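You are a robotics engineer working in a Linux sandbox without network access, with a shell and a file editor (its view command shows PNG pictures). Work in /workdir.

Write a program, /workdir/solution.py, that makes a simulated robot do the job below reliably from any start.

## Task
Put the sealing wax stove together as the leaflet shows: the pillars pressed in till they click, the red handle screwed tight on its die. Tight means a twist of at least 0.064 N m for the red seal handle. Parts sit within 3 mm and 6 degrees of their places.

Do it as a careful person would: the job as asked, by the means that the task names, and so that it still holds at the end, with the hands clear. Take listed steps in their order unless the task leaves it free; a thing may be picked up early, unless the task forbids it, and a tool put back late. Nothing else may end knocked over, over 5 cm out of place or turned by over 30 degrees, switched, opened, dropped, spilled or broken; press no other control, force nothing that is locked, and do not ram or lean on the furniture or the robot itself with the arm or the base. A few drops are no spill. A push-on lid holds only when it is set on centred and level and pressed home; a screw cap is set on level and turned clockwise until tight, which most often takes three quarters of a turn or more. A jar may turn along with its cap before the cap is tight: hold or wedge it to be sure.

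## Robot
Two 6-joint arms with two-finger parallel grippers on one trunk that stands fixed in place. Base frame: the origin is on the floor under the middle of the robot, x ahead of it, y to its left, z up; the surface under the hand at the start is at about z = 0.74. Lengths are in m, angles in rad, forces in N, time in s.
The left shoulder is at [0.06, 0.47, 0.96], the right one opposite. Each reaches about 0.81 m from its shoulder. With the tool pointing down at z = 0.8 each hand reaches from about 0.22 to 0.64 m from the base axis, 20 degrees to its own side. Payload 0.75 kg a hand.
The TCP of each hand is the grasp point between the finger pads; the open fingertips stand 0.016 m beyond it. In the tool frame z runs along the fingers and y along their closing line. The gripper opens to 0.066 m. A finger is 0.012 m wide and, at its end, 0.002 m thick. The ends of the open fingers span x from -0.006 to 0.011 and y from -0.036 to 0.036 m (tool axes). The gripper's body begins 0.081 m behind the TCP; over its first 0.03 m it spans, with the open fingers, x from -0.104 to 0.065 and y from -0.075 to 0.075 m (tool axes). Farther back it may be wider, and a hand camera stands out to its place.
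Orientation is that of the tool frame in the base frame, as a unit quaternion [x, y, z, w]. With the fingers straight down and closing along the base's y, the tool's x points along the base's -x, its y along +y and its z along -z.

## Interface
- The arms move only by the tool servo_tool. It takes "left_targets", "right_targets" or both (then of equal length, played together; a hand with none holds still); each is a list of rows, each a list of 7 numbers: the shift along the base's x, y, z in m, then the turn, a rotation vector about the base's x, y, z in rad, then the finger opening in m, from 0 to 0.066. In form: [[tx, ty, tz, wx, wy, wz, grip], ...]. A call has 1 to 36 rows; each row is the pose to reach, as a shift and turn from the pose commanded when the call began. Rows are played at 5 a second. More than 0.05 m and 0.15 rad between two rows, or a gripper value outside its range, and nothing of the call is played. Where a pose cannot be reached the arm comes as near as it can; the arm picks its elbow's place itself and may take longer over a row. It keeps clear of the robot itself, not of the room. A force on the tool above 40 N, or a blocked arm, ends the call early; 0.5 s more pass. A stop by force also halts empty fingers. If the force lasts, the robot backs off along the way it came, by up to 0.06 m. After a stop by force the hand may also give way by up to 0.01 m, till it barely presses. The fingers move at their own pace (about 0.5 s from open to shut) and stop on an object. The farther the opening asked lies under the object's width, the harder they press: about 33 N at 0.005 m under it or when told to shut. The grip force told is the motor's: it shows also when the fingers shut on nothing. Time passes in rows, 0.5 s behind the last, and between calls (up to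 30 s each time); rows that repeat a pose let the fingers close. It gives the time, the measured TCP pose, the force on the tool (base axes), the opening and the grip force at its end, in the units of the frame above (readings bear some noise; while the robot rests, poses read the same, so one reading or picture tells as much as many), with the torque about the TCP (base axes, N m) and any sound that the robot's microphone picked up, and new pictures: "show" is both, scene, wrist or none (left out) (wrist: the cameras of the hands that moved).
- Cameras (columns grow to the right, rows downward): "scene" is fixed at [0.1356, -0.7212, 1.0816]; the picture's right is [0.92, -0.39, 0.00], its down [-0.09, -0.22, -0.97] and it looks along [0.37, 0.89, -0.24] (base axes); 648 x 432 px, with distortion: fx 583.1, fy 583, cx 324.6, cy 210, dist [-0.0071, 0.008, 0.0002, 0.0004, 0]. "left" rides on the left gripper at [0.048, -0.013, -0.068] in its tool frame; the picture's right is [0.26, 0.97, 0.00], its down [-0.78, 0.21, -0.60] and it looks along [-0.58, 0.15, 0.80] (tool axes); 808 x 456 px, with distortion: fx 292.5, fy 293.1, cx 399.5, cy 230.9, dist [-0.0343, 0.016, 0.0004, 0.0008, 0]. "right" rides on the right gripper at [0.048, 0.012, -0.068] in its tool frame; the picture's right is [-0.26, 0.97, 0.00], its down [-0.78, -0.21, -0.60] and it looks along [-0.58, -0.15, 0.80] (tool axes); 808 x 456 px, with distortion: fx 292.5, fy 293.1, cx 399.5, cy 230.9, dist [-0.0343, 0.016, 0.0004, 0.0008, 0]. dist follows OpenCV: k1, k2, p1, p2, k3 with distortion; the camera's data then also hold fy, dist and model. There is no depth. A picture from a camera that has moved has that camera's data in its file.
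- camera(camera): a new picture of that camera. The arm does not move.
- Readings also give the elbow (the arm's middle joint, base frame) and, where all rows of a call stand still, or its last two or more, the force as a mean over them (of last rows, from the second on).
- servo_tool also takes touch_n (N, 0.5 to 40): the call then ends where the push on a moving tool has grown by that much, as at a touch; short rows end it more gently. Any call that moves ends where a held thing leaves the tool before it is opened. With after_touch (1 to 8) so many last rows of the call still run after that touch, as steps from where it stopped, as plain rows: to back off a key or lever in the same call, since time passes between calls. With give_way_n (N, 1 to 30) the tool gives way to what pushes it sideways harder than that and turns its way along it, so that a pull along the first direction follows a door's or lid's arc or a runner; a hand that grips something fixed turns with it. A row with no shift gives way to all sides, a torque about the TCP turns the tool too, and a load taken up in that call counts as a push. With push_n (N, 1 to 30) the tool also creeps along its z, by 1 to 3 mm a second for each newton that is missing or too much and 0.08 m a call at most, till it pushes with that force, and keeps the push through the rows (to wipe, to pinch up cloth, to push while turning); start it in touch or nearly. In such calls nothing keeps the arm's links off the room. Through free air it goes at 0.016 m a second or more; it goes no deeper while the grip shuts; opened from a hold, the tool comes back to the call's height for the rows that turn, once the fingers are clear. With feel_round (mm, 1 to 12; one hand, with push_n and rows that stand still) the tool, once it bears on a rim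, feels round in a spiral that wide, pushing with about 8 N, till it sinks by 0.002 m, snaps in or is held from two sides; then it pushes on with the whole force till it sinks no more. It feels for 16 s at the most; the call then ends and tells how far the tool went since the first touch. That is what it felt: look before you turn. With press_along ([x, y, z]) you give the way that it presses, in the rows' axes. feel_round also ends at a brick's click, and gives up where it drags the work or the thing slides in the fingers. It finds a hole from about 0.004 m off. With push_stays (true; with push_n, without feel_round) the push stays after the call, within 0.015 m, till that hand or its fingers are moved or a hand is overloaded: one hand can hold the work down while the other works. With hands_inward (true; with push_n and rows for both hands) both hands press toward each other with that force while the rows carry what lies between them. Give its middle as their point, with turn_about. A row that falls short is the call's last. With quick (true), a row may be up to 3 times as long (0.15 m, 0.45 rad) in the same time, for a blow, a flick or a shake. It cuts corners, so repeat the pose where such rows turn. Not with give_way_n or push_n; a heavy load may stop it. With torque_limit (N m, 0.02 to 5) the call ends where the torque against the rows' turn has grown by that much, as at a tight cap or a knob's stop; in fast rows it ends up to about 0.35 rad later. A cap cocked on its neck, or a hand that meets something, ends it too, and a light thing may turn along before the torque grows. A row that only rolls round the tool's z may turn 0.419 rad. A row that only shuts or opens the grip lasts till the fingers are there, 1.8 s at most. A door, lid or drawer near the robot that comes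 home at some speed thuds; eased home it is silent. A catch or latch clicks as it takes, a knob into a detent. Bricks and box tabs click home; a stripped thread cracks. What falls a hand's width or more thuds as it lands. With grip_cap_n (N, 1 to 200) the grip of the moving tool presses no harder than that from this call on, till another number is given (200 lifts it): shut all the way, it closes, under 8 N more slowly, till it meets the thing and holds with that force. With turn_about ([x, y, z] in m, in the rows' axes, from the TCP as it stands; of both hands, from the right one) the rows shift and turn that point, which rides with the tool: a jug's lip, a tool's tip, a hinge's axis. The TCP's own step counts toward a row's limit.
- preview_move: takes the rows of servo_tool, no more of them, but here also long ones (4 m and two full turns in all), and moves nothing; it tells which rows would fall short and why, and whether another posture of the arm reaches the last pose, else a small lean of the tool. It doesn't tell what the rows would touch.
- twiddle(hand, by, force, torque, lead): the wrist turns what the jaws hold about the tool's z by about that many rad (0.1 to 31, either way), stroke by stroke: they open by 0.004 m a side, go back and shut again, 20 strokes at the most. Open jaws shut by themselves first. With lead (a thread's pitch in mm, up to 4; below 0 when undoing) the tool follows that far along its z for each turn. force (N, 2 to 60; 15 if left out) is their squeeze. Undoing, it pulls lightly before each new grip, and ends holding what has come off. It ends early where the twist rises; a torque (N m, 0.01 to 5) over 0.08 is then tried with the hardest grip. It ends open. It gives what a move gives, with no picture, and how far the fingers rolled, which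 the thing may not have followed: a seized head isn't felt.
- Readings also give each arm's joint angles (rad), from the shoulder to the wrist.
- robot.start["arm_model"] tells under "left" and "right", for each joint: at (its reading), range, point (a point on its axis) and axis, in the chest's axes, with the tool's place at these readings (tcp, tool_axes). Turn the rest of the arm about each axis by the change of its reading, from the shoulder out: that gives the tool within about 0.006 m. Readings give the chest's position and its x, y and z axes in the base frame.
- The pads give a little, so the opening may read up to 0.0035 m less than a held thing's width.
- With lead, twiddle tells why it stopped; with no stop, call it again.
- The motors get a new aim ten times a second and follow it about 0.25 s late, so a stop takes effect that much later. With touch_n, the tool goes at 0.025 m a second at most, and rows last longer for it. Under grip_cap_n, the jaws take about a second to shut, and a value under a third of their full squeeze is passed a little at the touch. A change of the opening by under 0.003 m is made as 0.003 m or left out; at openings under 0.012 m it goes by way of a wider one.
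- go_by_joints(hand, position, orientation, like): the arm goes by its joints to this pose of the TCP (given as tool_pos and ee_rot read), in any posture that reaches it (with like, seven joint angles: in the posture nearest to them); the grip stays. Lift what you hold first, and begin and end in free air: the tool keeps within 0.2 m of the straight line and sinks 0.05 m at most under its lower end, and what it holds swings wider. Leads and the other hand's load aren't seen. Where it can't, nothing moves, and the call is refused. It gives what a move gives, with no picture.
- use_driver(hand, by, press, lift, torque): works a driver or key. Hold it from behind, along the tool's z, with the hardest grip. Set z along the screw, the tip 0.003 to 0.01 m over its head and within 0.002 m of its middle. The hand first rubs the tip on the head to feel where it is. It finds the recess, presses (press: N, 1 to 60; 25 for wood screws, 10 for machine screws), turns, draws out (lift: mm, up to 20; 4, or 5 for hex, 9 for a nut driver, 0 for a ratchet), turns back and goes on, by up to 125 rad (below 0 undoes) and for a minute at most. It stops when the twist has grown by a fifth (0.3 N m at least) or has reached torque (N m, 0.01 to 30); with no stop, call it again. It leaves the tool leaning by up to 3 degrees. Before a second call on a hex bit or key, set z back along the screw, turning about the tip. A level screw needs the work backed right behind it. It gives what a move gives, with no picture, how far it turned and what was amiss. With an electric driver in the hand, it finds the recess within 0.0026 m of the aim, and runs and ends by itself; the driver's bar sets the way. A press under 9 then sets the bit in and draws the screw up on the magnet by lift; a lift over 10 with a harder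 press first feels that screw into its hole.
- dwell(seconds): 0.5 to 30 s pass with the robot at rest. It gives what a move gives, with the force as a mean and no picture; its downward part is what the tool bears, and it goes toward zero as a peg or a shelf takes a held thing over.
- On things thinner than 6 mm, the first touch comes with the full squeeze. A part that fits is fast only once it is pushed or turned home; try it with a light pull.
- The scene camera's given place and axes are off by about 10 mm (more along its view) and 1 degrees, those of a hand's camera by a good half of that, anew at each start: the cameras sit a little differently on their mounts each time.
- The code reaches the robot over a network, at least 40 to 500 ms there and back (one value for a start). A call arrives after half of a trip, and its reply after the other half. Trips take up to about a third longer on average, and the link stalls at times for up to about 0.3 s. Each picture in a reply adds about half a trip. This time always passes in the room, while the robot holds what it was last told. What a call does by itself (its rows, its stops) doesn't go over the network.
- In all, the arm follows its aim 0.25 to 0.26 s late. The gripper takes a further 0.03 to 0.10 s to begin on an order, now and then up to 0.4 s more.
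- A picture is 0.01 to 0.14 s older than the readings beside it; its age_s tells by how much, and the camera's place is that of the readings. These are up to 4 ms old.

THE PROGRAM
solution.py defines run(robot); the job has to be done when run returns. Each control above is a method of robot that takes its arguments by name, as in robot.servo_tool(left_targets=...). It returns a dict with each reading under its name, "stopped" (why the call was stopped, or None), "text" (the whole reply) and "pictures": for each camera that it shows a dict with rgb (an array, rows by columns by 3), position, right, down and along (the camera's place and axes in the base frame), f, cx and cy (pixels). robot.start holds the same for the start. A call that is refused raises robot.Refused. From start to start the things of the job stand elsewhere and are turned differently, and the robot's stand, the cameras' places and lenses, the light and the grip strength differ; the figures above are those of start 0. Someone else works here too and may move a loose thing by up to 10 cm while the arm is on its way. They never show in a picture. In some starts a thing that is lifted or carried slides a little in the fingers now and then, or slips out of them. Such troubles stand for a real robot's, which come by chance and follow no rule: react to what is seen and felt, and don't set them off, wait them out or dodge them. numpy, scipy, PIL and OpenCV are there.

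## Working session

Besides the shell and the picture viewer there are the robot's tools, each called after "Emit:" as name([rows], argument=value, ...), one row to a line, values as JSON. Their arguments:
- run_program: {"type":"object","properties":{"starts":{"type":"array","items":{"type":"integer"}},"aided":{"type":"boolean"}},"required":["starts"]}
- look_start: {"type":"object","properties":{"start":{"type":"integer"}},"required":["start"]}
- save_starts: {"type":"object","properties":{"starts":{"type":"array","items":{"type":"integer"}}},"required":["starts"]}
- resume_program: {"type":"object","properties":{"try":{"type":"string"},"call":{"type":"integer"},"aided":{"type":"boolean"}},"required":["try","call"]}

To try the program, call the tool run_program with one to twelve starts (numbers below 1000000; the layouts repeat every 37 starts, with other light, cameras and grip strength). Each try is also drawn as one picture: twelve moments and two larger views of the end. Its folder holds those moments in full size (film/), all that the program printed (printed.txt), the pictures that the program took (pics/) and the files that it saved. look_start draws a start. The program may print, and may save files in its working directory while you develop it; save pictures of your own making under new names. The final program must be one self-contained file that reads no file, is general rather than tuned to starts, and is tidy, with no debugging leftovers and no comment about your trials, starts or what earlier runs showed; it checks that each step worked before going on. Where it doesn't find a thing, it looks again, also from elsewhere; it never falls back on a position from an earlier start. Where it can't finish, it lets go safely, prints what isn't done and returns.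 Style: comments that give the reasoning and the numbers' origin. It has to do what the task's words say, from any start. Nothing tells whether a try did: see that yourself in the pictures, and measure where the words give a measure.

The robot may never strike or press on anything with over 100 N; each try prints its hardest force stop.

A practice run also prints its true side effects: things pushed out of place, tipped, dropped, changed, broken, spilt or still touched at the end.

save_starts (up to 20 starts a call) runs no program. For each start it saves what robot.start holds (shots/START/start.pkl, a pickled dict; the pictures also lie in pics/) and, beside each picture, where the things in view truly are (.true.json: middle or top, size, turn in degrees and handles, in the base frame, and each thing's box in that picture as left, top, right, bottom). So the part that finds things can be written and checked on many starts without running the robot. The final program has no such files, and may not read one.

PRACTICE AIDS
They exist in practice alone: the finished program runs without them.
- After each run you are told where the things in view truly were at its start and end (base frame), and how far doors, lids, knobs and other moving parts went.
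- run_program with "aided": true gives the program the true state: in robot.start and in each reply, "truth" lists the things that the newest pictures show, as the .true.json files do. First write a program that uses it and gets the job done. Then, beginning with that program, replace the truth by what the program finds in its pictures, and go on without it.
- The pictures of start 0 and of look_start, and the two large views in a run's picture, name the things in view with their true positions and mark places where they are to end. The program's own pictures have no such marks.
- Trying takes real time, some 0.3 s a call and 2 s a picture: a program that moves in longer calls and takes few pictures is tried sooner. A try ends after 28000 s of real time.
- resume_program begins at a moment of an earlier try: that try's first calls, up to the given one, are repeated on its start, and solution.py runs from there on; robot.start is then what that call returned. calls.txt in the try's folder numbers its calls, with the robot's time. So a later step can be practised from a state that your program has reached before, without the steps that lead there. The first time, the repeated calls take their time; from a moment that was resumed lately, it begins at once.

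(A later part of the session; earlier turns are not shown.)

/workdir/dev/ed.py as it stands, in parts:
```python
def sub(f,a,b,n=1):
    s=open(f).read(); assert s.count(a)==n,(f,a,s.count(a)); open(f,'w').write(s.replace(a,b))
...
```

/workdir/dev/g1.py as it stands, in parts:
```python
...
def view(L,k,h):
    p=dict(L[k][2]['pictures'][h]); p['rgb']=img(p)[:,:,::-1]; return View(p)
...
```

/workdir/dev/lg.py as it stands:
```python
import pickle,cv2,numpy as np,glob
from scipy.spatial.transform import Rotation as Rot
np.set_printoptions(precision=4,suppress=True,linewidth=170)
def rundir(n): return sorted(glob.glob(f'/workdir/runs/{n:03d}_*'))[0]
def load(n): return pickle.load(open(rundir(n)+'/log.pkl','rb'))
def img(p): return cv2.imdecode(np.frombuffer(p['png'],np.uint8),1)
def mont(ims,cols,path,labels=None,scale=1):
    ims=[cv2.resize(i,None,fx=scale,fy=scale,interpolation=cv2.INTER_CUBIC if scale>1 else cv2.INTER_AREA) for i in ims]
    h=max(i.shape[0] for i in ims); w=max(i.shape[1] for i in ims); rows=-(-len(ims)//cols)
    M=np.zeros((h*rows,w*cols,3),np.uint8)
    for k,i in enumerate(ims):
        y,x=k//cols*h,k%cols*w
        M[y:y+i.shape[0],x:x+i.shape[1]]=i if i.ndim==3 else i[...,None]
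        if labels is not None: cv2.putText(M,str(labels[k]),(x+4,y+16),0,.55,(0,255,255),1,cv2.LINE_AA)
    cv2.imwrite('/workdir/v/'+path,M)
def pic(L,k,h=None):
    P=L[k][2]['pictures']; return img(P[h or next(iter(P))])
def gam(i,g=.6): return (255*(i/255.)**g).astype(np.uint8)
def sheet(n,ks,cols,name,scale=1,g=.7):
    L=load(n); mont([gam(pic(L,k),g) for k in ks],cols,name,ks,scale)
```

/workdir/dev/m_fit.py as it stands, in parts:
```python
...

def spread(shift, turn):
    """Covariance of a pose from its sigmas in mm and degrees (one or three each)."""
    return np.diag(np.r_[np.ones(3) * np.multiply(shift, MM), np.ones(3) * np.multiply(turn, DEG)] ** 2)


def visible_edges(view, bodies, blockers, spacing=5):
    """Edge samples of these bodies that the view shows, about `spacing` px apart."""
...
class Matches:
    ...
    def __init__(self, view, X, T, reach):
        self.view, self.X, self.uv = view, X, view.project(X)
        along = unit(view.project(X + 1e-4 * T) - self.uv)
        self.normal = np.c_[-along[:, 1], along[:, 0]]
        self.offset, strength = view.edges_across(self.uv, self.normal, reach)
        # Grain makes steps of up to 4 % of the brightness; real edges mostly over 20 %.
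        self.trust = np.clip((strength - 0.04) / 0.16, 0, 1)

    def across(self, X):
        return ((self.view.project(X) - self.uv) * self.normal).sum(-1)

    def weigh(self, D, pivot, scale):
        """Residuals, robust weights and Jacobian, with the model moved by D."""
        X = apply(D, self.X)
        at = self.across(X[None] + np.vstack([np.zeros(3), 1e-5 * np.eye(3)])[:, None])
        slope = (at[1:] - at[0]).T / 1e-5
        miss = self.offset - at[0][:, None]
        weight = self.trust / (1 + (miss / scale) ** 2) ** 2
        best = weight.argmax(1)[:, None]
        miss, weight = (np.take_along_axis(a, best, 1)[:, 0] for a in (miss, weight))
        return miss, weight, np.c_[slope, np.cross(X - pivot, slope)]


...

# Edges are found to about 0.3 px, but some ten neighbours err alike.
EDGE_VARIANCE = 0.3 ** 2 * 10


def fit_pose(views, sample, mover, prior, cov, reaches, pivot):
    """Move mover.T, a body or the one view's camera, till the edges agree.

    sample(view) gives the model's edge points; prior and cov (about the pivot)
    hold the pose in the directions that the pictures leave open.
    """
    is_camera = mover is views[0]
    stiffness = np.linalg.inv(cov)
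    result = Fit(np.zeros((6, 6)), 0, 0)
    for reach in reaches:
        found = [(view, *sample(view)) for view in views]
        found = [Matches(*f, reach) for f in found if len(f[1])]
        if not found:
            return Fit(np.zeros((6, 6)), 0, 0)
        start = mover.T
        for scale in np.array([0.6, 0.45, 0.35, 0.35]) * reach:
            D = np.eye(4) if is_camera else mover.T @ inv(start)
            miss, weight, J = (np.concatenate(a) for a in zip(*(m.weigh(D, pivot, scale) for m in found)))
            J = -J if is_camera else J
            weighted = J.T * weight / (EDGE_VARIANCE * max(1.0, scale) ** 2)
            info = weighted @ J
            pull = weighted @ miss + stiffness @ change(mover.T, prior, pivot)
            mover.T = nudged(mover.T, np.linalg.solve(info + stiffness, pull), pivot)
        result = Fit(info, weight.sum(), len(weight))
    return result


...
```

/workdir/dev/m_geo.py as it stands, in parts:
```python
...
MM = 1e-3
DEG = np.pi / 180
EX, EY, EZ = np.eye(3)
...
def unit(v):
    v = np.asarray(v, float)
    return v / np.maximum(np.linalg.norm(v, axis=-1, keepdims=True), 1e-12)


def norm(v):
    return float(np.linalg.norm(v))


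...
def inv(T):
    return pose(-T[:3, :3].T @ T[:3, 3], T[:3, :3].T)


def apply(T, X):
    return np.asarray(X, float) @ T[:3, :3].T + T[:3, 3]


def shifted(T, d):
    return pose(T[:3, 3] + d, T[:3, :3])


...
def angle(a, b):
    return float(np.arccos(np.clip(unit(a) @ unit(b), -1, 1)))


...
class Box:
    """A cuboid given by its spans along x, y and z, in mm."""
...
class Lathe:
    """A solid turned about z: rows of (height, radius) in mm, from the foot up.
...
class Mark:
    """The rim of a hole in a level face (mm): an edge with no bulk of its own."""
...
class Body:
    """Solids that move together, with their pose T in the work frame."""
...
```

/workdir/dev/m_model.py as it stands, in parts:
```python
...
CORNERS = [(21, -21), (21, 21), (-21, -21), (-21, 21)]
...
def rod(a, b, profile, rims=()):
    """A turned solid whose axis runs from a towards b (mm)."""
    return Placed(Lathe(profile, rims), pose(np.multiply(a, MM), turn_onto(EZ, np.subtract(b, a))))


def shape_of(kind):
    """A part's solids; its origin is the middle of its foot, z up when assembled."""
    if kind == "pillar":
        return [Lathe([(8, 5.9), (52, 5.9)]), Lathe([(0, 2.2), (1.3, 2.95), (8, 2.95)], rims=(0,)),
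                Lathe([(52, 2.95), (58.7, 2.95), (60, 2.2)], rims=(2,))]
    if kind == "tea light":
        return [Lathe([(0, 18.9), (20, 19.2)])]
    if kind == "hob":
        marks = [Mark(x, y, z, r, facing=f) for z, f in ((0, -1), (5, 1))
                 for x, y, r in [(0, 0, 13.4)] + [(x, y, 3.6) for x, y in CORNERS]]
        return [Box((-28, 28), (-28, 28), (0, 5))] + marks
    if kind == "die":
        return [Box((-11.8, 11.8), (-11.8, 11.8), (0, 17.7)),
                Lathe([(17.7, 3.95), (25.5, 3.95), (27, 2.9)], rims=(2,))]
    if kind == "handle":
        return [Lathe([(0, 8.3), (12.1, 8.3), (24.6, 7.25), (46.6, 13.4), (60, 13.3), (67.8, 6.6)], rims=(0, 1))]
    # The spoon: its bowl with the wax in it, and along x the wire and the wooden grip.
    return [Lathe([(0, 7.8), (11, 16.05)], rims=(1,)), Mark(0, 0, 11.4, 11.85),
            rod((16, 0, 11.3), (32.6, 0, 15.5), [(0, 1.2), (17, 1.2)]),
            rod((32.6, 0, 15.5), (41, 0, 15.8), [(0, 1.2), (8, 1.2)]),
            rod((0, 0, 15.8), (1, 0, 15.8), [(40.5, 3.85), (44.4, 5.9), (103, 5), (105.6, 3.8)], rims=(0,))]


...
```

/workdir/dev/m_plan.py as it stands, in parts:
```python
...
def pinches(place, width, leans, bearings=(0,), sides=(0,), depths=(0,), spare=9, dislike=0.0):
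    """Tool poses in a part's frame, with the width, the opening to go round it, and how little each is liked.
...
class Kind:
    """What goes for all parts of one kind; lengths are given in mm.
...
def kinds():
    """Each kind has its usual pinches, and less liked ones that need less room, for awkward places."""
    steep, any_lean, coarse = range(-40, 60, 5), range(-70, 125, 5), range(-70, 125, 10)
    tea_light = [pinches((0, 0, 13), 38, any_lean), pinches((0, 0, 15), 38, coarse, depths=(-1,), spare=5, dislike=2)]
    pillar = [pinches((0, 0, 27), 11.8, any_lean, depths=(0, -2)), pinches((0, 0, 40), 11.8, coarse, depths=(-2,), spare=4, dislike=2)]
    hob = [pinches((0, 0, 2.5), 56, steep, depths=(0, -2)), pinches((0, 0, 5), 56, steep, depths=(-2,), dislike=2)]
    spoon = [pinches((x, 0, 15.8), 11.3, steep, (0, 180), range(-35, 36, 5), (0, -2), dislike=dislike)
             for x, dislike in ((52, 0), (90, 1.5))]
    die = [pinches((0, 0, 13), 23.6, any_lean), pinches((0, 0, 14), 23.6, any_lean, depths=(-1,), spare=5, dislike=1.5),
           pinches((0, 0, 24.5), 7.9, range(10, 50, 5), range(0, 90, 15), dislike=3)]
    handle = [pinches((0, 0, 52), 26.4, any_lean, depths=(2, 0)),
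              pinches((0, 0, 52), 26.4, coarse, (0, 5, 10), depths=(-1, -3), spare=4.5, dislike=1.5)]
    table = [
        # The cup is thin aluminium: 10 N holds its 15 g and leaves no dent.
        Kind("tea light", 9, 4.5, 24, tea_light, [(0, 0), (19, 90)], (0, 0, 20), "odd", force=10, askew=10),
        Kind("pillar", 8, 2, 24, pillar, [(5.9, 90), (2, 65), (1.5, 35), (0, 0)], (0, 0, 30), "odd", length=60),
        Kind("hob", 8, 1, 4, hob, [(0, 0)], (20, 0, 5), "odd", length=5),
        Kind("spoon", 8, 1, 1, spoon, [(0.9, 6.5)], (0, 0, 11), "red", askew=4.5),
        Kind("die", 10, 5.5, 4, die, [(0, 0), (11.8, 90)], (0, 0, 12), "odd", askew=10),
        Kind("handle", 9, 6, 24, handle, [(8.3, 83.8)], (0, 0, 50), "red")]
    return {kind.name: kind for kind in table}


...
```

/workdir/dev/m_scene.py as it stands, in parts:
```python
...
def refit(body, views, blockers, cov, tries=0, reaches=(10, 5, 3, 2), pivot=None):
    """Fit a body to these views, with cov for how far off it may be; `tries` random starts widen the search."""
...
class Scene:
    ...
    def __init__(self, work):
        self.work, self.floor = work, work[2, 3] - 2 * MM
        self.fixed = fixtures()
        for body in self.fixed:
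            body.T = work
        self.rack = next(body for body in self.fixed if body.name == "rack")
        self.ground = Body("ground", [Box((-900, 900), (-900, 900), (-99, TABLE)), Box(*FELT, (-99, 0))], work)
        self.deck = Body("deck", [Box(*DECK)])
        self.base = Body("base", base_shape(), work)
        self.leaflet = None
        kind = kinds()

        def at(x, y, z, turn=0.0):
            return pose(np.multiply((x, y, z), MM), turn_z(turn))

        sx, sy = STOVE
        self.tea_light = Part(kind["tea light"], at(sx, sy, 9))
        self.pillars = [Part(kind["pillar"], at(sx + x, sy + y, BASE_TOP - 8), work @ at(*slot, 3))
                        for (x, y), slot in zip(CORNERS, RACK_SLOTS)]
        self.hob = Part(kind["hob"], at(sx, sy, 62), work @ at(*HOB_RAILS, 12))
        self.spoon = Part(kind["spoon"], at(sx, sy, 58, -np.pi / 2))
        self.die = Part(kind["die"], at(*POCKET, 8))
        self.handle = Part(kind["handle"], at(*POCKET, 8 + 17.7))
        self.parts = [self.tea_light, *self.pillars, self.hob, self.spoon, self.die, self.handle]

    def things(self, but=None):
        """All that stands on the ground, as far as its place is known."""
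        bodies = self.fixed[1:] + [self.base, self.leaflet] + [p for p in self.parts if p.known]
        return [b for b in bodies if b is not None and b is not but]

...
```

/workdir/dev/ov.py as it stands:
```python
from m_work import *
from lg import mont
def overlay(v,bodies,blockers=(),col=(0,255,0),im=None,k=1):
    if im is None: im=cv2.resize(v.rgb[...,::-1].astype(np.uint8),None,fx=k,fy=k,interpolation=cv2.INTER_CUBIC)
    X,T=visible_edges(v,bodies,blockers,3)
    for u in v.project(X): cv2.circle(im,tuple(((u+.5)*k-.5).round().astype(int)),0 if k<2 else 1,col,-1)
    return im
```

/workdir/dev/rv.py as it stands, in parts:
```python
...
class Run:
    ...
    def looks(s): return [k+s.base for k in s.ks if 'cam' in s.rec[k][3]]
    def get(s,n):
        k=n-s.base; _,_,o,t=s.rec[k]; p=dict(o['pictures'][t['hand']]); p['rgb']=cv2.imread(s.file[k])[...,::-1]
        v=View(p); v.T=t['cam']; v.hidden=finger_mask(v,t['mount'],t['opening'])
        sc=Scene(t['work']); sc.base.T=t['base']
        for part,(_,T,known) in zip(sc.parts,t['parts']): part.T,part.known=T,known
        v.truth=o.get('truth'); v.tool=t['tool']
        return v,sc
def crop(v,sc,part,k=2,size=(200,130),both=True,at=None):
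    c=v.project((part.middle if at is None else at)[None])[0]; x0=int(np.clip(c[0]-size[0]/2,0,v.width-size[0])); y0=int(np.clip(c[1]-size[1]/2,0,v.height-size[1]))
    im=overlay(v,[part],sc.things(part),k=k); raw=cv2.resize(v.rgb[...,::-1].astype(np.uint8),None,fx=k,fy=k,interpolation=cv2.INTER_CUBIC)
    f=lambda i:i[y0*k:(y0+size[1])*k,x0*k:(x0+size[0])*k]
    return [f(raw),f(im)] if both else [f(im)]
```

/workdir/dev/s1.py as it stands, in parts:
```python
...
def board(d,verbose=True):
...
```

```bash
cd /workdir/dev; cat > q2.py <<'E'
from rv import *
import sys
def true_mid(v,sc,part,board):
    c=[t for t in v.truth if part.name.split()[0] in t['name']]
    if not c: return None
    P=[sc.work@np.r_[np.array(t['centre'])-[board[0]+.05,board[1]-.02,.747],1] for t in c]
    mid=apply(part.T,(part.kind.points.min(0)+part.kind.points.max(0))/2)
    p=min(P,key=lambda p:norm(p[:3]-mid))[:3]
    return p,mid
if __name__=='__main__':
  for name in sys.argv[1:]:
    R=Run(name); board=[t for t in R.rec[0][2]['truth'] if 'board' in t['name']][0]['centre']
    rows={}
    for line in open(R.d+'/log.txt'):
        w=line.split()
        if len(w)>2 and w[1]=='PLAN': cur=w[2]
        if len(w)>2 and w[1] in('sight','held') and int(w[0])<280:
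            n=int(w[0]); v,sc=R.get(n)
            nm=w[2] if w[1]=='sight' else cur
            ps=[p for p in sc.parts if p.name.split()[0]==nm and p.known]
            if not ps: continue
            part=min(ps,key=lambda p:norm(p.middle-v.tool[:3,3])); r=true_mid(v,sc,part,board)
            if r is None: continue
            s=unit(r[0]-v.eye); e=(r[1]-r[0])/MM
            rows.setdefault((nm,w[1],R.rec[n][3]['hand'][0]),[]).append('%.1f/%.1f'%(e@s,norm(e-(e@s)*s)))
    print(name)
    for k,r in rows.items(): print(' ',*k,' '.join(r[:12]))
E
python q2.py 015_start2 015_start5
```

```text
015_start2
  tea sight l -1.3/0.7 -0.9/0.7 -0.8/0.8 -0.1/2.7
  tea held l -0.6/0.8 -0.8/2.4 -0.9/2.5 -0.5/3.0 -1.2/3.1
  pillar sight l 0.3/0.3 -0.1/0.3 -0.1/0.3 -1.1/0.7 -0.2/0.2 -0.1/0.2 -0.4/0.2 -0.5/0.2 -1.5/0.9 0.1/0.1 0.1/0.3 -0.0/0.2
  pillar held l -0.5/0.5 -1.0/0.9 -0.1/0.8 -0.1/0.9 -0.7/0.6 -0.7/1.2 -0.9/0.9 -1.4/0.8 0.0/0.3 -0.9/1.5 -1.5/1.1 -1.3/0.7
  hob sight l -0.1/0.4 -0.8/0.4 -0.8/0.3 1.5/0.3
  hob held l 0.3/0.3 0.5/0.3 0.4/0.6 0.3/0.4
  spoon sight r -4.2/0.8 -5.8/0.9 -3.4/0.5 -1.4/0.6
  spoon held r -5.8/1.0 -5.1/0.5 -5.5/1.5 -5.4/1.3 -5.9/2.0 -5.7/2.6 -5.4/3.2
  spoon sight l 0.4/1.2 0.5/0.7 -0.2/0.9 -1.5/1.4 -0.8/1.4 0.1/1.5 0.2/1.4
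  spoon held l -0.6/1.7 -0.9/1.0 -0.8/0.8 0.5/0.1
  die sight r 0.9/0.3 -0.5/0.5 -0.5/0.5 -2.1/1.4
  die held r 0.0/0.6 -0.5/1.4 -0.6/1.4 -0.6/0.5
  handle sight r -1.6/1.3 -3.1/1.1 -2.8/1.2
  handle held r -1.8/0.1 -2.6/0.4 -2.5/0.7 -3.2/0.5 -2.7/0.5 -3.1/0.8 -3.2/0.8 -3.2/0.4 -2.8/0.3 -3.0/0.3 -2.7/0.5
015_start5
  tea sight l -0.4/0.8 -0.4/0.9 -0.1/1.1 1.0/1.5
  tea held l 0.4/0.6 0.8/1.0 1.1/0.8 1.6/1.0
  pillar sight l -0.6/0.3 -0.5/0.4 -0.6/0.3 -0.8/0.9 -1.1/0.2 -0.9/0.2 -0.7/0.3 -0.6/0.6 -0.6/0.1 -0.2/0.3 -0.4/0.3 -0.5/0.2
  pillar held l -1.1/0.8 -0.5/0.5 0.2/0.9 -0.5/1.0 -0.2/0.7 0.0/1.0 -1.2/0.7 -0.3/0.6 -0.9/0.3 -0.8/0.5 -0.6/0.3 -0.6/0.8
  hob sight l -0.1/0.5 -0.1/0.5 -0.5/0.3 1.4/0.3
  hob held l 0.2/0.4 1.1/0.3 0.9/0.5 0.9/0.6
  spoon sight l -0.0/1.3 -0.2/1.0 -0.9/1.1 -2.3/1.1
  spoon held l -0.6/0.9 -1.3/0.7 -0.9/1.3 -0.4/0.9
  die sight r -1.1/0.6 -1.0/0.9 -0.7/1.2 -3.4/0.5
  die held r 0.3/0.3 -0.4/1.0 -1.4/0.4 -1.0/0.7 -0.5/0.6
  handle sight r -0.1/1.1 -0.2/0.8 -0.7/0.7 -0.7/0.8 -0.8/0.5 -1.3/0.3 -2.5/0.9 -0.6/0.4 -1.6/0.5 -1.3/0.3
  handle held r -0.1/0.4 -1.1/0.5 -0.4/0.5 -1.1/0.5
```

```bash
cd /workdir/dev; cat > q3.py <<'E'
from rv import *
from q2 import true_mid
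ims=[];L=[]
for name,ns,nm in (('015_start2',(170,176,183),'spoon'),('015_start2',(250,262),'handle'),('015_start5',(233,),'handle')):
    R=Run(name); board=[t for t in R.rec[0][2]['truth'] if 'board' in t['name']][0]['centre']
    for n in ns:
        v,sc=R.get(n); part=getattr(sc,nm); p,mid=true_mid(v,sc,part,board)
        s=unit(p-v.eye); part.T=shifted(part.T,s*((p-mid)@s))
        cov=spread(1,1); cov[:3,:3]-=np.outer(s,s)*(.98*MM)**2
        fit=refit(part,[v],sc.things(part),cov); print(n,fit.count,'%.2f'%fit.share)
        ims+=crop(v,sc,part,1,(400,400),False) if nm=='spoon' else crop(v,sc,part,2,(200,200),False); L+=[n]
mont(ims,3,'a.png',L)
E
python q3.py
```

```text
170 359 0.57
176 502 0.46
183 202 0.52
250 151 0.70
262 115 0.52
233 198 0.55
```

View /workdir/v/a.png

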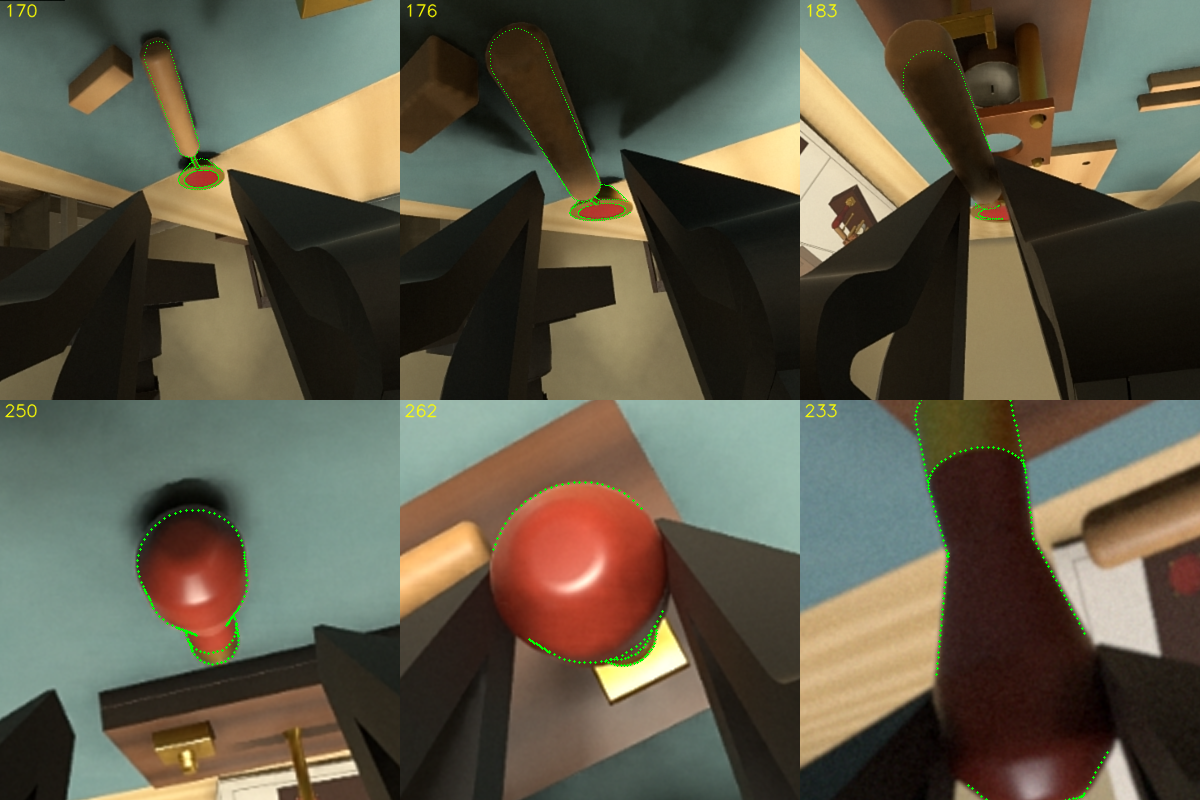

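```bash
cd /workdir/dev; python - <<'E'
from rv import *
R=Run('015_start2'); ims=[]
for n in (183,187):
    v,sc=R.get(n); v.rgb=gam(v.rgb,.7).astype(np.float32)
    im=overlay(v,[sc.spoon],sc.things(sc.spoon),k=2)
    im=overlay(v,sc.fixed+[sc.base,sc.hob]+sc.pillars,sc.things(),col=(255,0,255),im=im,k=2)
    ims.append(im[:600,500:1200])
    print(apply(inv(sc.work),v.eye)/MM,apply(inv(sc.spoon.T),v.eye)/MM,[ (t['centre'],t['size'],t['tilt']) for t in v.truth if 'spoon' in t['name']])
mont(ims,2,'a.png')
E
```

```text
[-14.6 -84.4 141.3] [135.6 -14.   51.1] [([0.504, 0.041, 0.846], [0.122, 0.032, 0.022], 4)]
[-15.7 -84.1 114. ] [134.6 -16.7  51.1] [([0.505, 0.041, 0.819], [0.122, 0.032, 0.022], 4)]
```

View /workdir/v/a.png

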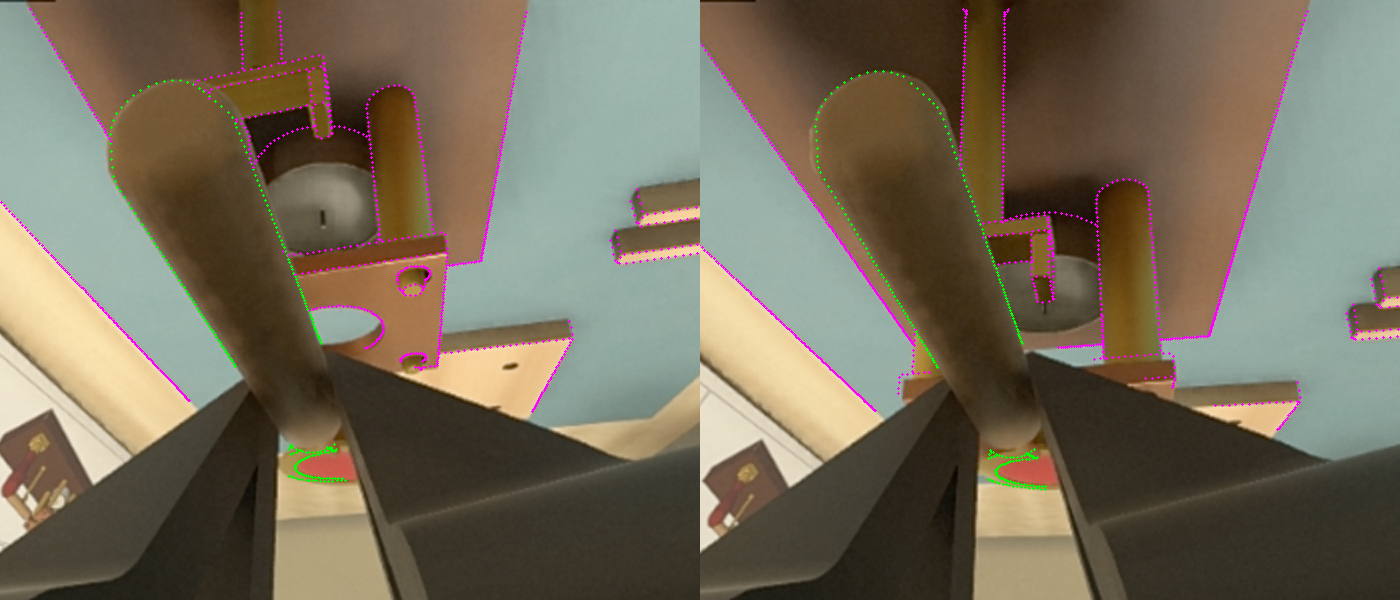

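```bash
cd /workdir/dev; cat > q4.py <<'E'
from rv import *
from q2 import true_mid
import sys
nm=sys.argv[1]
def spoon(p):
    rb,rr,zr,rw,zw,z0,z1,x0,r0,x1,r1,x2,r2,x3,r3=p
    return [Lathe([(0,rb),(zr,rr)],rims=(1,)),Mark(0,0,zw,rw),
            rod((16, 0, 11.3), (32.6, 0, 15.5), [(0, 1.2), (17, 1.2)]),rod((32.6, 0, 15.5), (41, 0, 15.8), [(0, 1.2), (8, 1.2)]),
            rod((40,0,z0),(105,0,z1),[(x0-40,r0),(x1-40,r1),(x2-40,r2),(x3-40,r3)],rims=(0,))]
def handle(p):
    r0,z1,r1,z2,r2,z3,r3,z4,r4,z5,r5=p
    return [Lathe([(0,r0),(z1,r1),(z2,r2),(z3,r3),(z4,r4),(z5,r5)],rims=(0,1))]
if nm=='spoon':
    make=spoon; p=np.array([7.8,16.05,11,11.85,11.4,15.8,15.8,40.5,3.85,44.4,5.9,103,5,105.6,3.8]); MID=np.array([45,0,11])*MM
    sets={'015_start2':(170,172,174,176,180,183,185,201,206,208,216,220,226,229),'015_start5':(182,184,186,190,192,198,309)}
else:
    make=handle; p=np.array([8.3,12.1,8.3,24.6,7.25,46.6,13.4,60,13.3,67.8,6.6]); MID=np.array([0,0,34])*MM
    sets={'015_start2':(250,252,254,257,260,262,264,270,280),'015_start5':(222,224,226,231,233,235,242,249,256,280,298)}
items=[]
for name,ns in sets.items():
    R=Run(name); board=[t for t in R.rec[0][2]['truth'] if 'board' in t['name']][0]['centre']
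    for n in ns:
        if n not in R.looks(): continue
        v,sc=R.get(n); part=getattr(sc,nm); r=true_mid(v,sc,part,board)
        if r: items.append([n,v,sc,part,r[0],part.T])
print(len(items))
def resid(p,fixed=None):
    out=[];info=[]
    for k,(n,v,sc,part,true,T) in enumerate(items):
        b=Body('x',make(p),T); prior=shifted(T,true-apply(T,MID)); blockers=sc.things(part)
        smp=lambda w:visible_edges(w,[b],blockers,3)
        fit=fit_pose([v],smp,b,prior,spread(.6,3),(5,4),true)
        d=(apply(b.T,MID)-true)/MM
        out.append(fit.share-0.01*d@d); info.append((n,round(fit.share,2),round(d@unit(true-v.eye),1)))
        if fixed: items[k][5]=b.T
    return np.mean(out),info
best,info=resid(p,True); print('%.3f'%best,info)
for step in (.6,.4,.25,.12):
    for j in range(len(p)):
        for sgn in (1,-1):
            moved=False
            for _ in range(4):
                q=p.copy(); q[j]+=sgn*step*(2 if p[j]>20 else 1); s,_i=resid(q)
                if s>best+3e-4: p,best,moved=q,s,True
                else: break
            if moved: break
    best,info=resid(p,True); print(step,'%.3f'%best,np.round(p,2).tolist(),flush=True)
print(info)
E
(timeout 550 python q4.py spoon > /tmp/sp.txt 2>&1 &  timeout 550 python q4.py handle > /tmp/ha.txt 2>&1; wait); sed 's/np.float64//g; s/[() ]//g' /tmp/sp.txt /tmp/ha.txt
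```

```text
18
0.628[170,0.72,-0.7,172,0.65,-1.3,174,0.68,-1.2,176,0.64,-1.1,180,0.57,-2.6,183,0.57,-2.5,185,0.55,-2.8,201,0.8,0.1,206,0.74,0.2,208,0.66,-0.1,216,0.46,-0.7,220,0.61,0.3,226,0.6,0.3,229,0.82,0.3,182,0.78,0.1,184,0.65,0.0,186,0.67,-0.8,309,0.63,-1.0]
0.60.690[8.4,16.05,11.0,11.85,11.4,15.8,18.2,39.3,3.85,44.4,5.9,103.0,5.6,106.8,5.0]
0.40.730[8.8,16.05,11.4,11.85,11.4,16.6,17.0,39.3,3.85,43.6,5.9,103.0,5.6,106.0,5.0]
0.250.745[9.05,16.05,11.15,11.85,11.4,16.6,17.25,39.3,3.85,43.6,5.9,103.0,5.85,105.5,5.25]
0.120.759[9.17,16.05,11.27,11.85,11.52,16.48,17.37,39.3,3.85,43.6,5.9,103.48,5.85,105.5,5.25]
[170,0.82,0.2,172,0.78,0.1,174,0.76,-0.4,176,0.75,-0.3,180,0.81,-0.3,183,0.75,0.8,185,0.63,0.6,201,0.8,-0.2,206,0.76,0.1,208,0.81,-0.3,216,0.71,-0.3,220,0.8,-0.1,226,0.72,-0.0,229,0.82,0.1,182,0.79,0.6,184,0.75,1.0,186,0.8,0.6,309,0.71,0.2]
20
0.724[250,0.85,-0.4,252,0.8,-2.0,254,0.78,-2.2,257,0.73,-1.2,260,0.65,-1.7,262,0.65,-1.3,264,0.68,-1.6,270,0.63,-1.5,280,0.67,-1.6,222,0.82,-0.0,224,0.8,-0.2,226,0.72,-0.6,231,0.85,-0.1,233,0.79,-0.8,235,0.77,-0.2,242,0.8,-0.4,249,0.8,-0.6,256,0.64,-1.7,280,0.68,-1.0,298,0.71,-0.7]
0.60.763[8.3,12.1,8.3,24.6,7.25,45.4,13.4,61.2,13.3,67.8,6.6]
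0.40.767[8.3,12.1,8.3,24.6,7.25,46.2,13.4,61.2,13.3,67.8,6.6]
0.250.780[8.55,12.1,8.3,24.6,7.25,46.2,13.4,61.2,13.55,68.3,6.6]
0.120.785[8.55,12.1,8.3,24.6,7.25,46.2,13.52,61.2,13.55,68.3,6.48]
[250,0.88,-0.1,252,0.85,-0.1,254,0.84,-0.1,257,0.78,0.6,260,0.77,0.1,262,0.78,0.3,264,0.81,-0.2,270,0.77,-0.2,280,0.84,-0.5,222,0.77,0.4,224,0.77,0.9,226,0.76,0.4,231,0.82,0.9,233,0.86,0.2,235,0.82,0.8,242,0.78,0.6,249,0.8,0.4,256,0.7,-0.1,280,0.73,0.6,298,0.73,0.9]
```

```bash
cd /workdir/dev; python - <<'E'
from rv import *
ims=[];L=[]
for name,ns in (('015_start2',(170,174,201,229)),('015_start5',(182,198,308))):
    R=Run(name)
    for n in ns:
        v,sc=R.get(n); v.rgb=gam(v.rgb,.65).astype(np.float32)
        d=norm(sc.spoon.T[:3,3]-v.eye); k=3 if d<.11 else 4
        ims+=crop(v,sc,sc.spoon,k,(360//k,300//k),True,apply(sc.spoon.T,(0.003,0,.008)))[:1]; L+=[n]
v,sc=R.get(233); v.rgb=gam(v.rgb,.65).astype(np.float32); ims+=crop(v,sc,sc.spoon,4,(90,75),True,apply(sc.spoon.T,(0.003,0,.008)))[:1]; L+=[233]
mont(ims,4,'a.png',L)
E
```

```text
Traceback (most recent call last):
  File "<stdin>", line 6, in <module>
  File "/workdir/dev/rv.py", line 15, in get
    k=n-s.base; _,_,o,t=s.rec[k]; p=dict(o['pictures'][t['hand']]); p['rgb']=cv2.imread(s.file[k])[...,::-1]
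                                                       ~^^^^^^^^
KeyError: 'hand'
```

View /workdir/v/a.png

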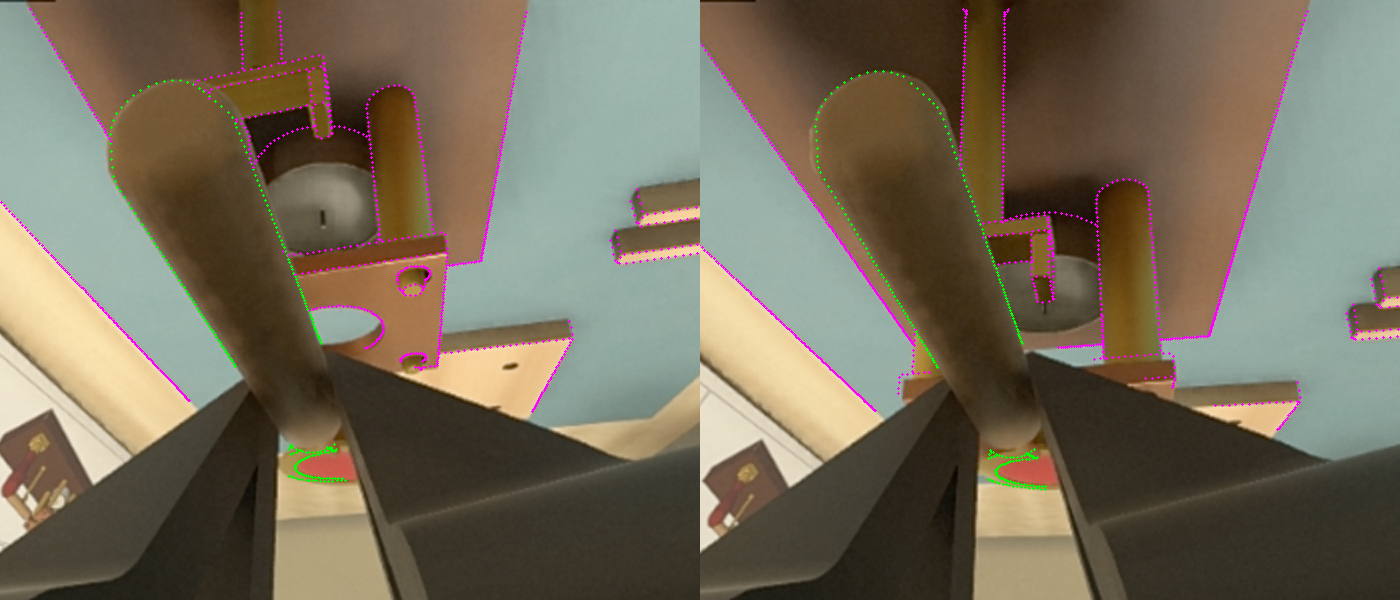

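```bash
cd /workdir/dev; python - <<'E'
from rv import *
ims=[];L=[]
for name,ns in (('015_start2',(170,174,201,229,260)),('015_start5',(182,308,233))):
    R=Run(name)
    for n in ns:
        if n not in R.looks(): continue
        v,sc=R.get(n); v.rgb=gam(v.rgb,.65).astype(np.float32)
        d=norm(sc.spoon.T[:3,3]-v.eye); k=3 if d<.11 else 4
        ims+=crop(v,sc,sc.spoon,k,(300//k,240//k),True,apply(sc.spoon.T,(0.003,0,.008)))[:1]; L+=[n]
mont(ims,4,'b.png',L)
E
```

```text
(no output)
```

View /workdir/v/b.png

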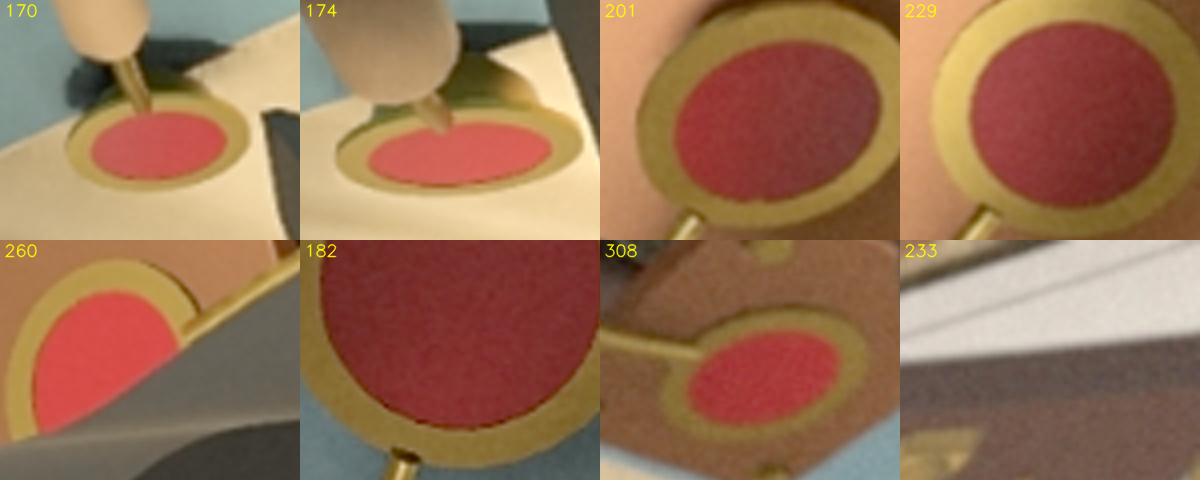

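```bash
cd /workdir/dev; python - <<'E'
s=open('q4.py').read()
a=s.index('def spoon'); b=s.index('def handle')
s=s[:a]+'''def spoon(p):
    rb,zb,rm,rc,zf,rr,zr,rw,zw,z0,x0,r0,x1,r1,x2,x3,r3,xa,za,xb,rwire=p
    return [Lathe([(0,rb),(zb,rm),(zf,rc)]),Lathe([(zf,rr),(zr,rr)]),Mark(0,0,zw,rw),
            rod((xa, 0, za), (xb, 0, z0), [(0, rwire), (np.hypot(xb-xa,z0-za), rwire)]),
            rod((0,0,z0),(105,0,z0),[(xb,rwire),(x0,rwire)]),
            rod((0,0,z0),(105,0,z0),[(x0,r0),(x1,r1),(x2,r1),(x3,r3)],rims=(0,))]
def die(p):
    a,h,r,z,r2,z2=p
    return [Box((-a,a),(-a,a),(0,h)),Lathe([(h,r),(z,r),(z2,r2)],rims=(2,))]
def tea(p):
    return [Lathe([(0,p[0]),(p[2],p[1])])]
def hob(p):
    a,h,R,r=p
    return [Box((-a,a),(-a,a),(0,h))]+[Mark(x,y,z,q,facing=f) for z,f in ((0,-1),(h,1)) for x,y,q in [(0,0,R)]+[(x,y,r) for x,y in CORNERS]]
'''+s[b:]
s=s.replace("p=np.array([7.8,16.05,11,11.85,11.4,15.8,15.8,40.5,3.85,44.4,5.9,103,5,105.6,3.8]); MID=np.array([45,0,11])*MM","p=np.array([8,4,11.5,12.6,10.2,16.05,11.3,11.85,11.5,16.5,39.5,3.85,43.6,5.95,103.5,105.6,5.1,15,11.5,33,1.3]); MID=np.array([45,0,11.2])*MM")
s=s.replace("else:\n    make=handle; p=np.array([8.3,12.1,8.3,24.6,7.25,46.6,13.4,60,13.3,67.8,6.6])","""elif nm=='die':
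    make=die; p=np.array([11.8,17.7,3.95,25.5,2.9,27]); MID=np.array([0,0,13.4])*MM; sets={'015_start2':range(230,249),'015_start5':range(200,221)}
elif nm=='tea_light':
    make=tea; p=np.array([18.9,19.2,20]); MID=np.array([0,0,9])*MM; sets={'015_start2':range(12,33),'015_start5':range(22,40)}
elif nm=='hob':
    make=hob; p=np.array([28,5,13.4,3.6]); MID=np.array([0,0,2.5])*MM; sets={'015_start2':range(149,168),'015_start5':range(163,181)}
else:
    make=handle; p=np.array([8.5,12.1,8.4,24.6,7.25,46.2,13.5,61.2,13.55,68.2,6.5])""")
open('q4.py','w').write(s)
E
(timeout 560 python q4.py spoon > /tmp/sp.txt 2>&1 & (for k in die tea_light hob; do timeout 180 python q4.py $k; done > /tmp/ha.txt 2>&1); wait); sed 's/np.float64//g; s/[()]//g; s/, /,/g' /tmp/sp.txt /tmp/ha.txt; python - <<'E'
import pickle
r=pickle.load(open('/workdir/runs/015_start2/log.pkl','rb'))[1][0][2]['truth']
print({t['name']:t['size'] for t in r})
E
```

```text
18
0.740 [170,0.82,0.5,172,0.78,0.6,174,0.74,0.1,176,0.74,0.1,180,0.79,0.0,183,0.7,-0.2,185,0.64,0.3,201,0.79,0.3,206,0.78,0.3,208,0.78,0.2,216,0.56,-0.4,220,0.76,0.4,226,0.72,0.2,229,0.8,0.3,182,0.81,0.6,184,0.76,1.0,186,0.79,0.6,309,0.7,0.3]
0.6 0.752 [9.2,4.0,10.3,12.6,10.2,16.05,11.3,11.85,11.5,16.5,39.5,3.85,44.8,5.95,103.5,105.6,5.1,15.6,10.3,34.2,1.3]
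0.4 0.763 [9.2,4.0,10.3,12.6,10.2,16.05,11.3,11.85,11.5,16.1,39.5,3.85,44.0,5.95,103.5,105.6,5.1,15.6,10.3,33.4,1.7]
0.25 0.770 [9.45,4.0,10.55,12.6,10.2,16.05,11.3,11.85,11.5,16.1,39.5,3.85,44.5,5.95,104.0,105.6,5.1,15.6,10.3,34.9,1.45]
0.12 0.775 [9.45,4.0,10.55,12.6,10.08,16.05,11.3,11.85,11.5,16.1,39.74,3.85,44.5,5.95,104.0,105.6,5.1,15.6,10.3,34.9,1.57]
[170,0.84,0.2,172,0.81,0.1,174,0.79,-0.1,176,0.81,-0.0,180,0.82,-0.1,183,0.74,-0.3,185,0.62,0.7,201,0.79,0.2,206,0.81,0.3,208,0.79,-0.1,216,0.71,-0.1,220,0.78,0.1,226,0.8,-0.1,229,0.8,0.2,182,0.83,0.6,184,0.83,1.0,186,0.82,0.4,309,0.73,0.2]
17
0.724 [232,0.83,0.3,234,0.84,-0.3,236,0.81,-0.3,239,0.83,0.0,241,0.8,-0.2,243,0.75,-0.2,245,0.69,-0.2,248,0.69,-0.7,202,0.78,-0.3,204,0.77,-0.5,206,0.7,-0.5,209,0.72,0.2,211,0.69,0.2,213,0.65,-0.4,215,0.67,-0.3,217,0.66,-0.2,220,0.56,-0.7]
0.6 0.740 [11.8,17.7,3.35,21.9,2.9,27.0]
0.4 0.748 [11.8,17.7,3.75,23.5,2.9,27.0]
0.25 0.749 [11.8,17.7,3.75,23.5,2.9,27.0]
0.12 0.755 [11.92,17.58,3.75,23.5,2.9,27.0]
[232,0.82,0.6,234,0.86,0.3,236,0.85,0.2,239,0.85,0.4,241,0.81,0.2,243,0.78,0.0,245,0.77,0.2,248,0.71,-0.3,202,0.82,0.0,204,0.81,0.0,206,0.72,0.1,209,0.74,0.6,211,0.68,0.4,213,0.71,-0.1,215,0.71,0.1,217,0.72,0.2,220,0.61,-0.5]
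17
0.783 [14,0.77,-0.1,16,0.76,0.1,18,0.8,0.1,21,0.77,0.3,23,0.78,0.0,25,0.92,-0.1,27,0.85,0.2,29,0.8,-0.2,32,0.85,0.3,23,0.83,0.4,25,0.82,0.5,27,0.85,0.8,30,0.69,1.2,32,0.8,1.4,34,0.85,1.7,36,0.73,0.7,39,0.88,0.7]
0.6 0.782 [18.9,19.2,20.0]
0.4 0.782 [18.9,19.2,20.0]
0.25 0.800 [18.9,18.95,20.0]
0.12 0.800 [18.9,18.95,20.12]
[14,0.76,-0.7,16,0.79,-0.4,18,0.82,-0.3,21,0.81,0.1,23,0.8,-0.1,25,0.91,-0.3,27,0.86,-0.1,29,0.81,-0.4,32,0.79,0.2,23,0.83,-0.3,25,0.84,-0.0,27,0.87,0.4,30,0.72,1.0,32,0.81,1.1,34,0.88,1.5,36,0.78,0.5,39,0.91,0.1]
16
0.813 [150,0.88,-0.2,152,0.87,-0.8,154,0.85,-0.8,157,0.79,0.3,159,0.71,0.5,161,0.76,0.4,163,0.81,0.3,167,0.85,1.3,164,0.88,-0.0,166,0.88,-0.1,168,0.84,-0.5,171,0.83,0.1,173,0.74,1.0,175,0.77,0.8,177,0.8,0.9,180,0.85,1.2]
0.6 0.813 [28.0,5.0,13.4,3.6]
0.4 0.820 [28.0,4.6,13.4,3.6]
0.25 0.820 [28.0,4.6,13.4,3.6]
0.12 0.840 [28.0,4.72,13.4,3.72]
[150,0.87,-0.4,152,0.9,-1.1,154,0.89,-1.0,157,0.83,-0.0,159,0.74,0.2,161,0.79,0.1,163,0.82,0.0,167,0.87,0.9,164,0.9,-0.3,166,0.9,-0.4,168,0.9,-0.8,171,0.87,-0.2,173,0.79,0.8,175,0.81,0.6,177,0.79,0.6,180,0.88,0.8]
{'tea light': [0.038, 0.038, 0.021], 'copper hob plate': [0.056, 0.056, 0.005], 'wax melting spoon': [0.122, 0.032, 0.022], 'square brass seal die': [0.024, 0.024, 0.027], 'brass pillar': [0.012, 0.012, 0.06], 'red seal handle': [0.028, 0.028, 0.068], 'wax project board': [0.68, 0.32, 0.021], 'walnut stove base': [0.2, 0.1, 0.073]}
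```

```bash
cd /workdir/dev; cat ed.py; cat > e1.py <<'E'
from ed import *
sub('m_model.py','''        return [Lathe([(0, 18.9), (20, 19.2)])]''','''        return [Lathe([(0, 18.9), (20, 19)])]''')
sub('m_model.py','''for x, y, r in [(0, 0, 13.4)] + [(x, y, 3.6) for x, y in CORNERS]]''','''for x, y, r in [(0, 0, 13.4)] + [(x, y, 3.7) for x, y in CORNERS]]''')
sub('m_model.py','''for z, f in ((0, -1), (5, 1))''','''for z, f in ((0, -1), (4.8, 1))''')
sub('m_model.py','''Box((-28, 28), (-28, 28), (0, 5))''','''Box((-28, 28), (-28, 28), (0, 4.8))''')
sub('m_model.py','''        return [Box((-11.8, 11.8), (-11.8, 11.8), (0, 17.7)),
                Lathe([(17.7, 3.95), (25.5, 3.95), (27, 2.9)], rims=(2,))]''','''        return [Box((-11.9, 11.9), (-11.9, 11.9), (0, 17.6)),
                Lathe([(17.6, 3.8), (24.5, 3.8), (27, 2.9)], rims=(2,))]''')
sub('m_model.py','''[(0, 8.3), (12.1, 8.3), (24.6, 7.25), (46.6, 13.4), (60, 13.3), (67.8, 6.6)]''','''[(0, 8.5), (12.1, 8.4), (24.6, 7.25), (46.2, 13.5), (61.2, 13.5), (68.2, 6.5)]''')
sub('m_model.py','''    # The spoon: its bowl with the wax in it, and along x the wire and the wooden grip.
    return [Lathe([(0, 7.8), (11, 16.05)], rims=(1,)), Mark(0, 0, 11.4, 11.85),
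            rod((16, 0, 11.3), (32.6, 0, 15.5), [(0, 1.2), (17, 1.2)]),
            rod((32.6, 0, 15.5), (41, 0, 15.8), [(0, 1.2), (8, 1.2)]),
            rod((0, 0, 15.8), (1, 0, 15.8), [(40.5, 3.85), (44.4, 5.9), (103, 5), (105.6, 3.8)], rims=(0,))]''','''    # The spoon: its cup with a flat lip and the wax in it, and along x the wire and the wooden grip.
    return [Lathe([(0, 9.2), (10.1, 12.6)]), Lathe([(10.1, 16.05), (11.3, 16.05)]), Mark(0, 0, 11.5, 11.85),
            rod((15.6, 0, 10.3), (35, 0, 16.1), [(0, 1.5), (20.2, 1.5)]),
            rod((0, 0, 16.1), (1, 0, 16.1), [(35, 1.5), (39.7, 1.5)]),
            rod((0, 0, 16.1), (1, 0, 16.1), [(39.7, 3.85), (44.5, 5.95), (104, 5.95), (105.6, 5.1)], rims=(0,))]''')
sub('m_fit.py','''        self.trust = np.clip((strength - 0.04) / 0.16, 0, 1)
''','''        self.trust = np.clip((strength - 0.04) / 0.16, 0, 1)
        # The shapes are known to 0.2 mm, which close to the camera is a pixel or more.
        self.slack = 0.2 * MM * view.focal[0] / apply(inv(view.T), X)[:, 2:]
''')
sub('m_fit.py','''        """Residuals, robust weights and Jacobian, with the model moved by D."""
        X = apply(D, self.X)''','''        """Residuals, robust weights, variances and Jacobian, with the model moved by D."""
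        X, scale = apply(D, self.X), np.hypot(scale, self.slack)''')
sub('m_fit.py','''        return miss, weight, np.c_[slope, np.cross(X - pivot, slope)]''','''        variance = EDGE_VARIANCE * np.maximum(scale[:, 0], 1) ** 2
        return miss, weight, variance, np.c_[slope, np.cross(X - pivot, slope)]''')
sub('m_fit.py','''            miss, weight, J = (np''','''            miss, weight, variance, J = (np''')
sub('m_fit.py','''J.T * weight / (EDGE_VARIANCE * max(1.0, scale) ** 2)''','''J.T * weight / variance''')
sub('m_fit.py','''# Edges are found to about 0.3 px, but some ten neighbours err alike.
EDGE_VARIANCE = 0.3 ** 2 * 10


''','')
sub('m_fit.py','''def spread(shift''','''# Edges are found to about 0.3 px, but some ten neighbours err alike.
EDGE_VARIANCE = 0.3 ** 2 * 10


def spread(shift''')
sub('m_plan.py','''pinches((x, 0, 15.8), 11.3,''','''pinches((x, 0, 16.1), 11.9,''')
sub('m_plan.py','''Kind("spoon", 8, 1, 1, spoon''','''Kind("spoon", 10, 2.5, 1, spoon''')
sub('m_scene.py','''at(sx, sy, 58, -np.pi / 2)''','''at(sx, sy, 56.6, -np.pi / 2)''')
sub('m_scene.py','''8 + 17.7''','''8 + 17.6''')
E
python e1.py; python - <<'E'
from rv import *
from q2 import true_mid
ims=[];L=[]
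for name,ns in (('015_start2',(16,25,29,32)),('015_start5',(25,32,36,39))):
    R=Run(name); board=[t for t in R.rec[0][2]['truth'] if 'board' in t['name']][0]['centre']
    for n in ns:
        v,sc=R.get(n); p=sc.tea_light; fit=refit(p,[v],sc.things(p),spread(3,5)); t,m=true_mid(v,sc,p,board)
        print(n,fit.count,'%.2f'%fit.share,apply(inv(sc.work),m)/MM,apply(inv(sc.work),t)/MM,'%.1f'%(angle(p.T[:3,2],EZ)/DEG),[t['tilt'] for t in v.truth if 'tea' in t['name']])
        v.rgb=gam(v.rgb,.8).astype(np.float32); ims+=crop(v,sc,p,1,(280,240),False); L+=[n]
mont(ims,4,'b.png',L)
E
```

```text
def sub(f,a,b,n=1):
    s=open(f).read(); assert s.count(a)==n,(f,a,s.count(a)); open(f,'w').write(s.replace(a,b))
def cut(f,a,b,new):
    s=open(f).read(); i=s.index(a); j=s.index(b,i) if b else len(s); open(f,'w').write(s[:i]+new+s[j:])
16 168 0.74 [-171.1  253.1   11.6] [-171.  253.   10.] 0.2 [0]
25 121 0.88 [-1.8 50.3 31.3] [ 0. 52. 30.] 1.6 [2]
29 75 0.84 [-1.6 48.6 23. ] [ 0. 51. 21.] 1.8 [1]
32 109 0.78 [-1.  48.8 19.5] [ 0. 51. 18.] 1.2 [0]
25 165 0.79 [-203.6  231.7   11.3] [-204.  232.   10.] 0.4 [0]
32 127 0.76 [ 2.1 49.2 57. ] [ 1. 49. 57.] 1.1 [2]
36 84 0.79 [ 1.2 50.2 24.3] [ 0. 50. 25.] 1.1 [1]
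39 108 0.86 [ 1.3 49.7 18.7] [ 0. 50. 18.] 0.2 [0]
```

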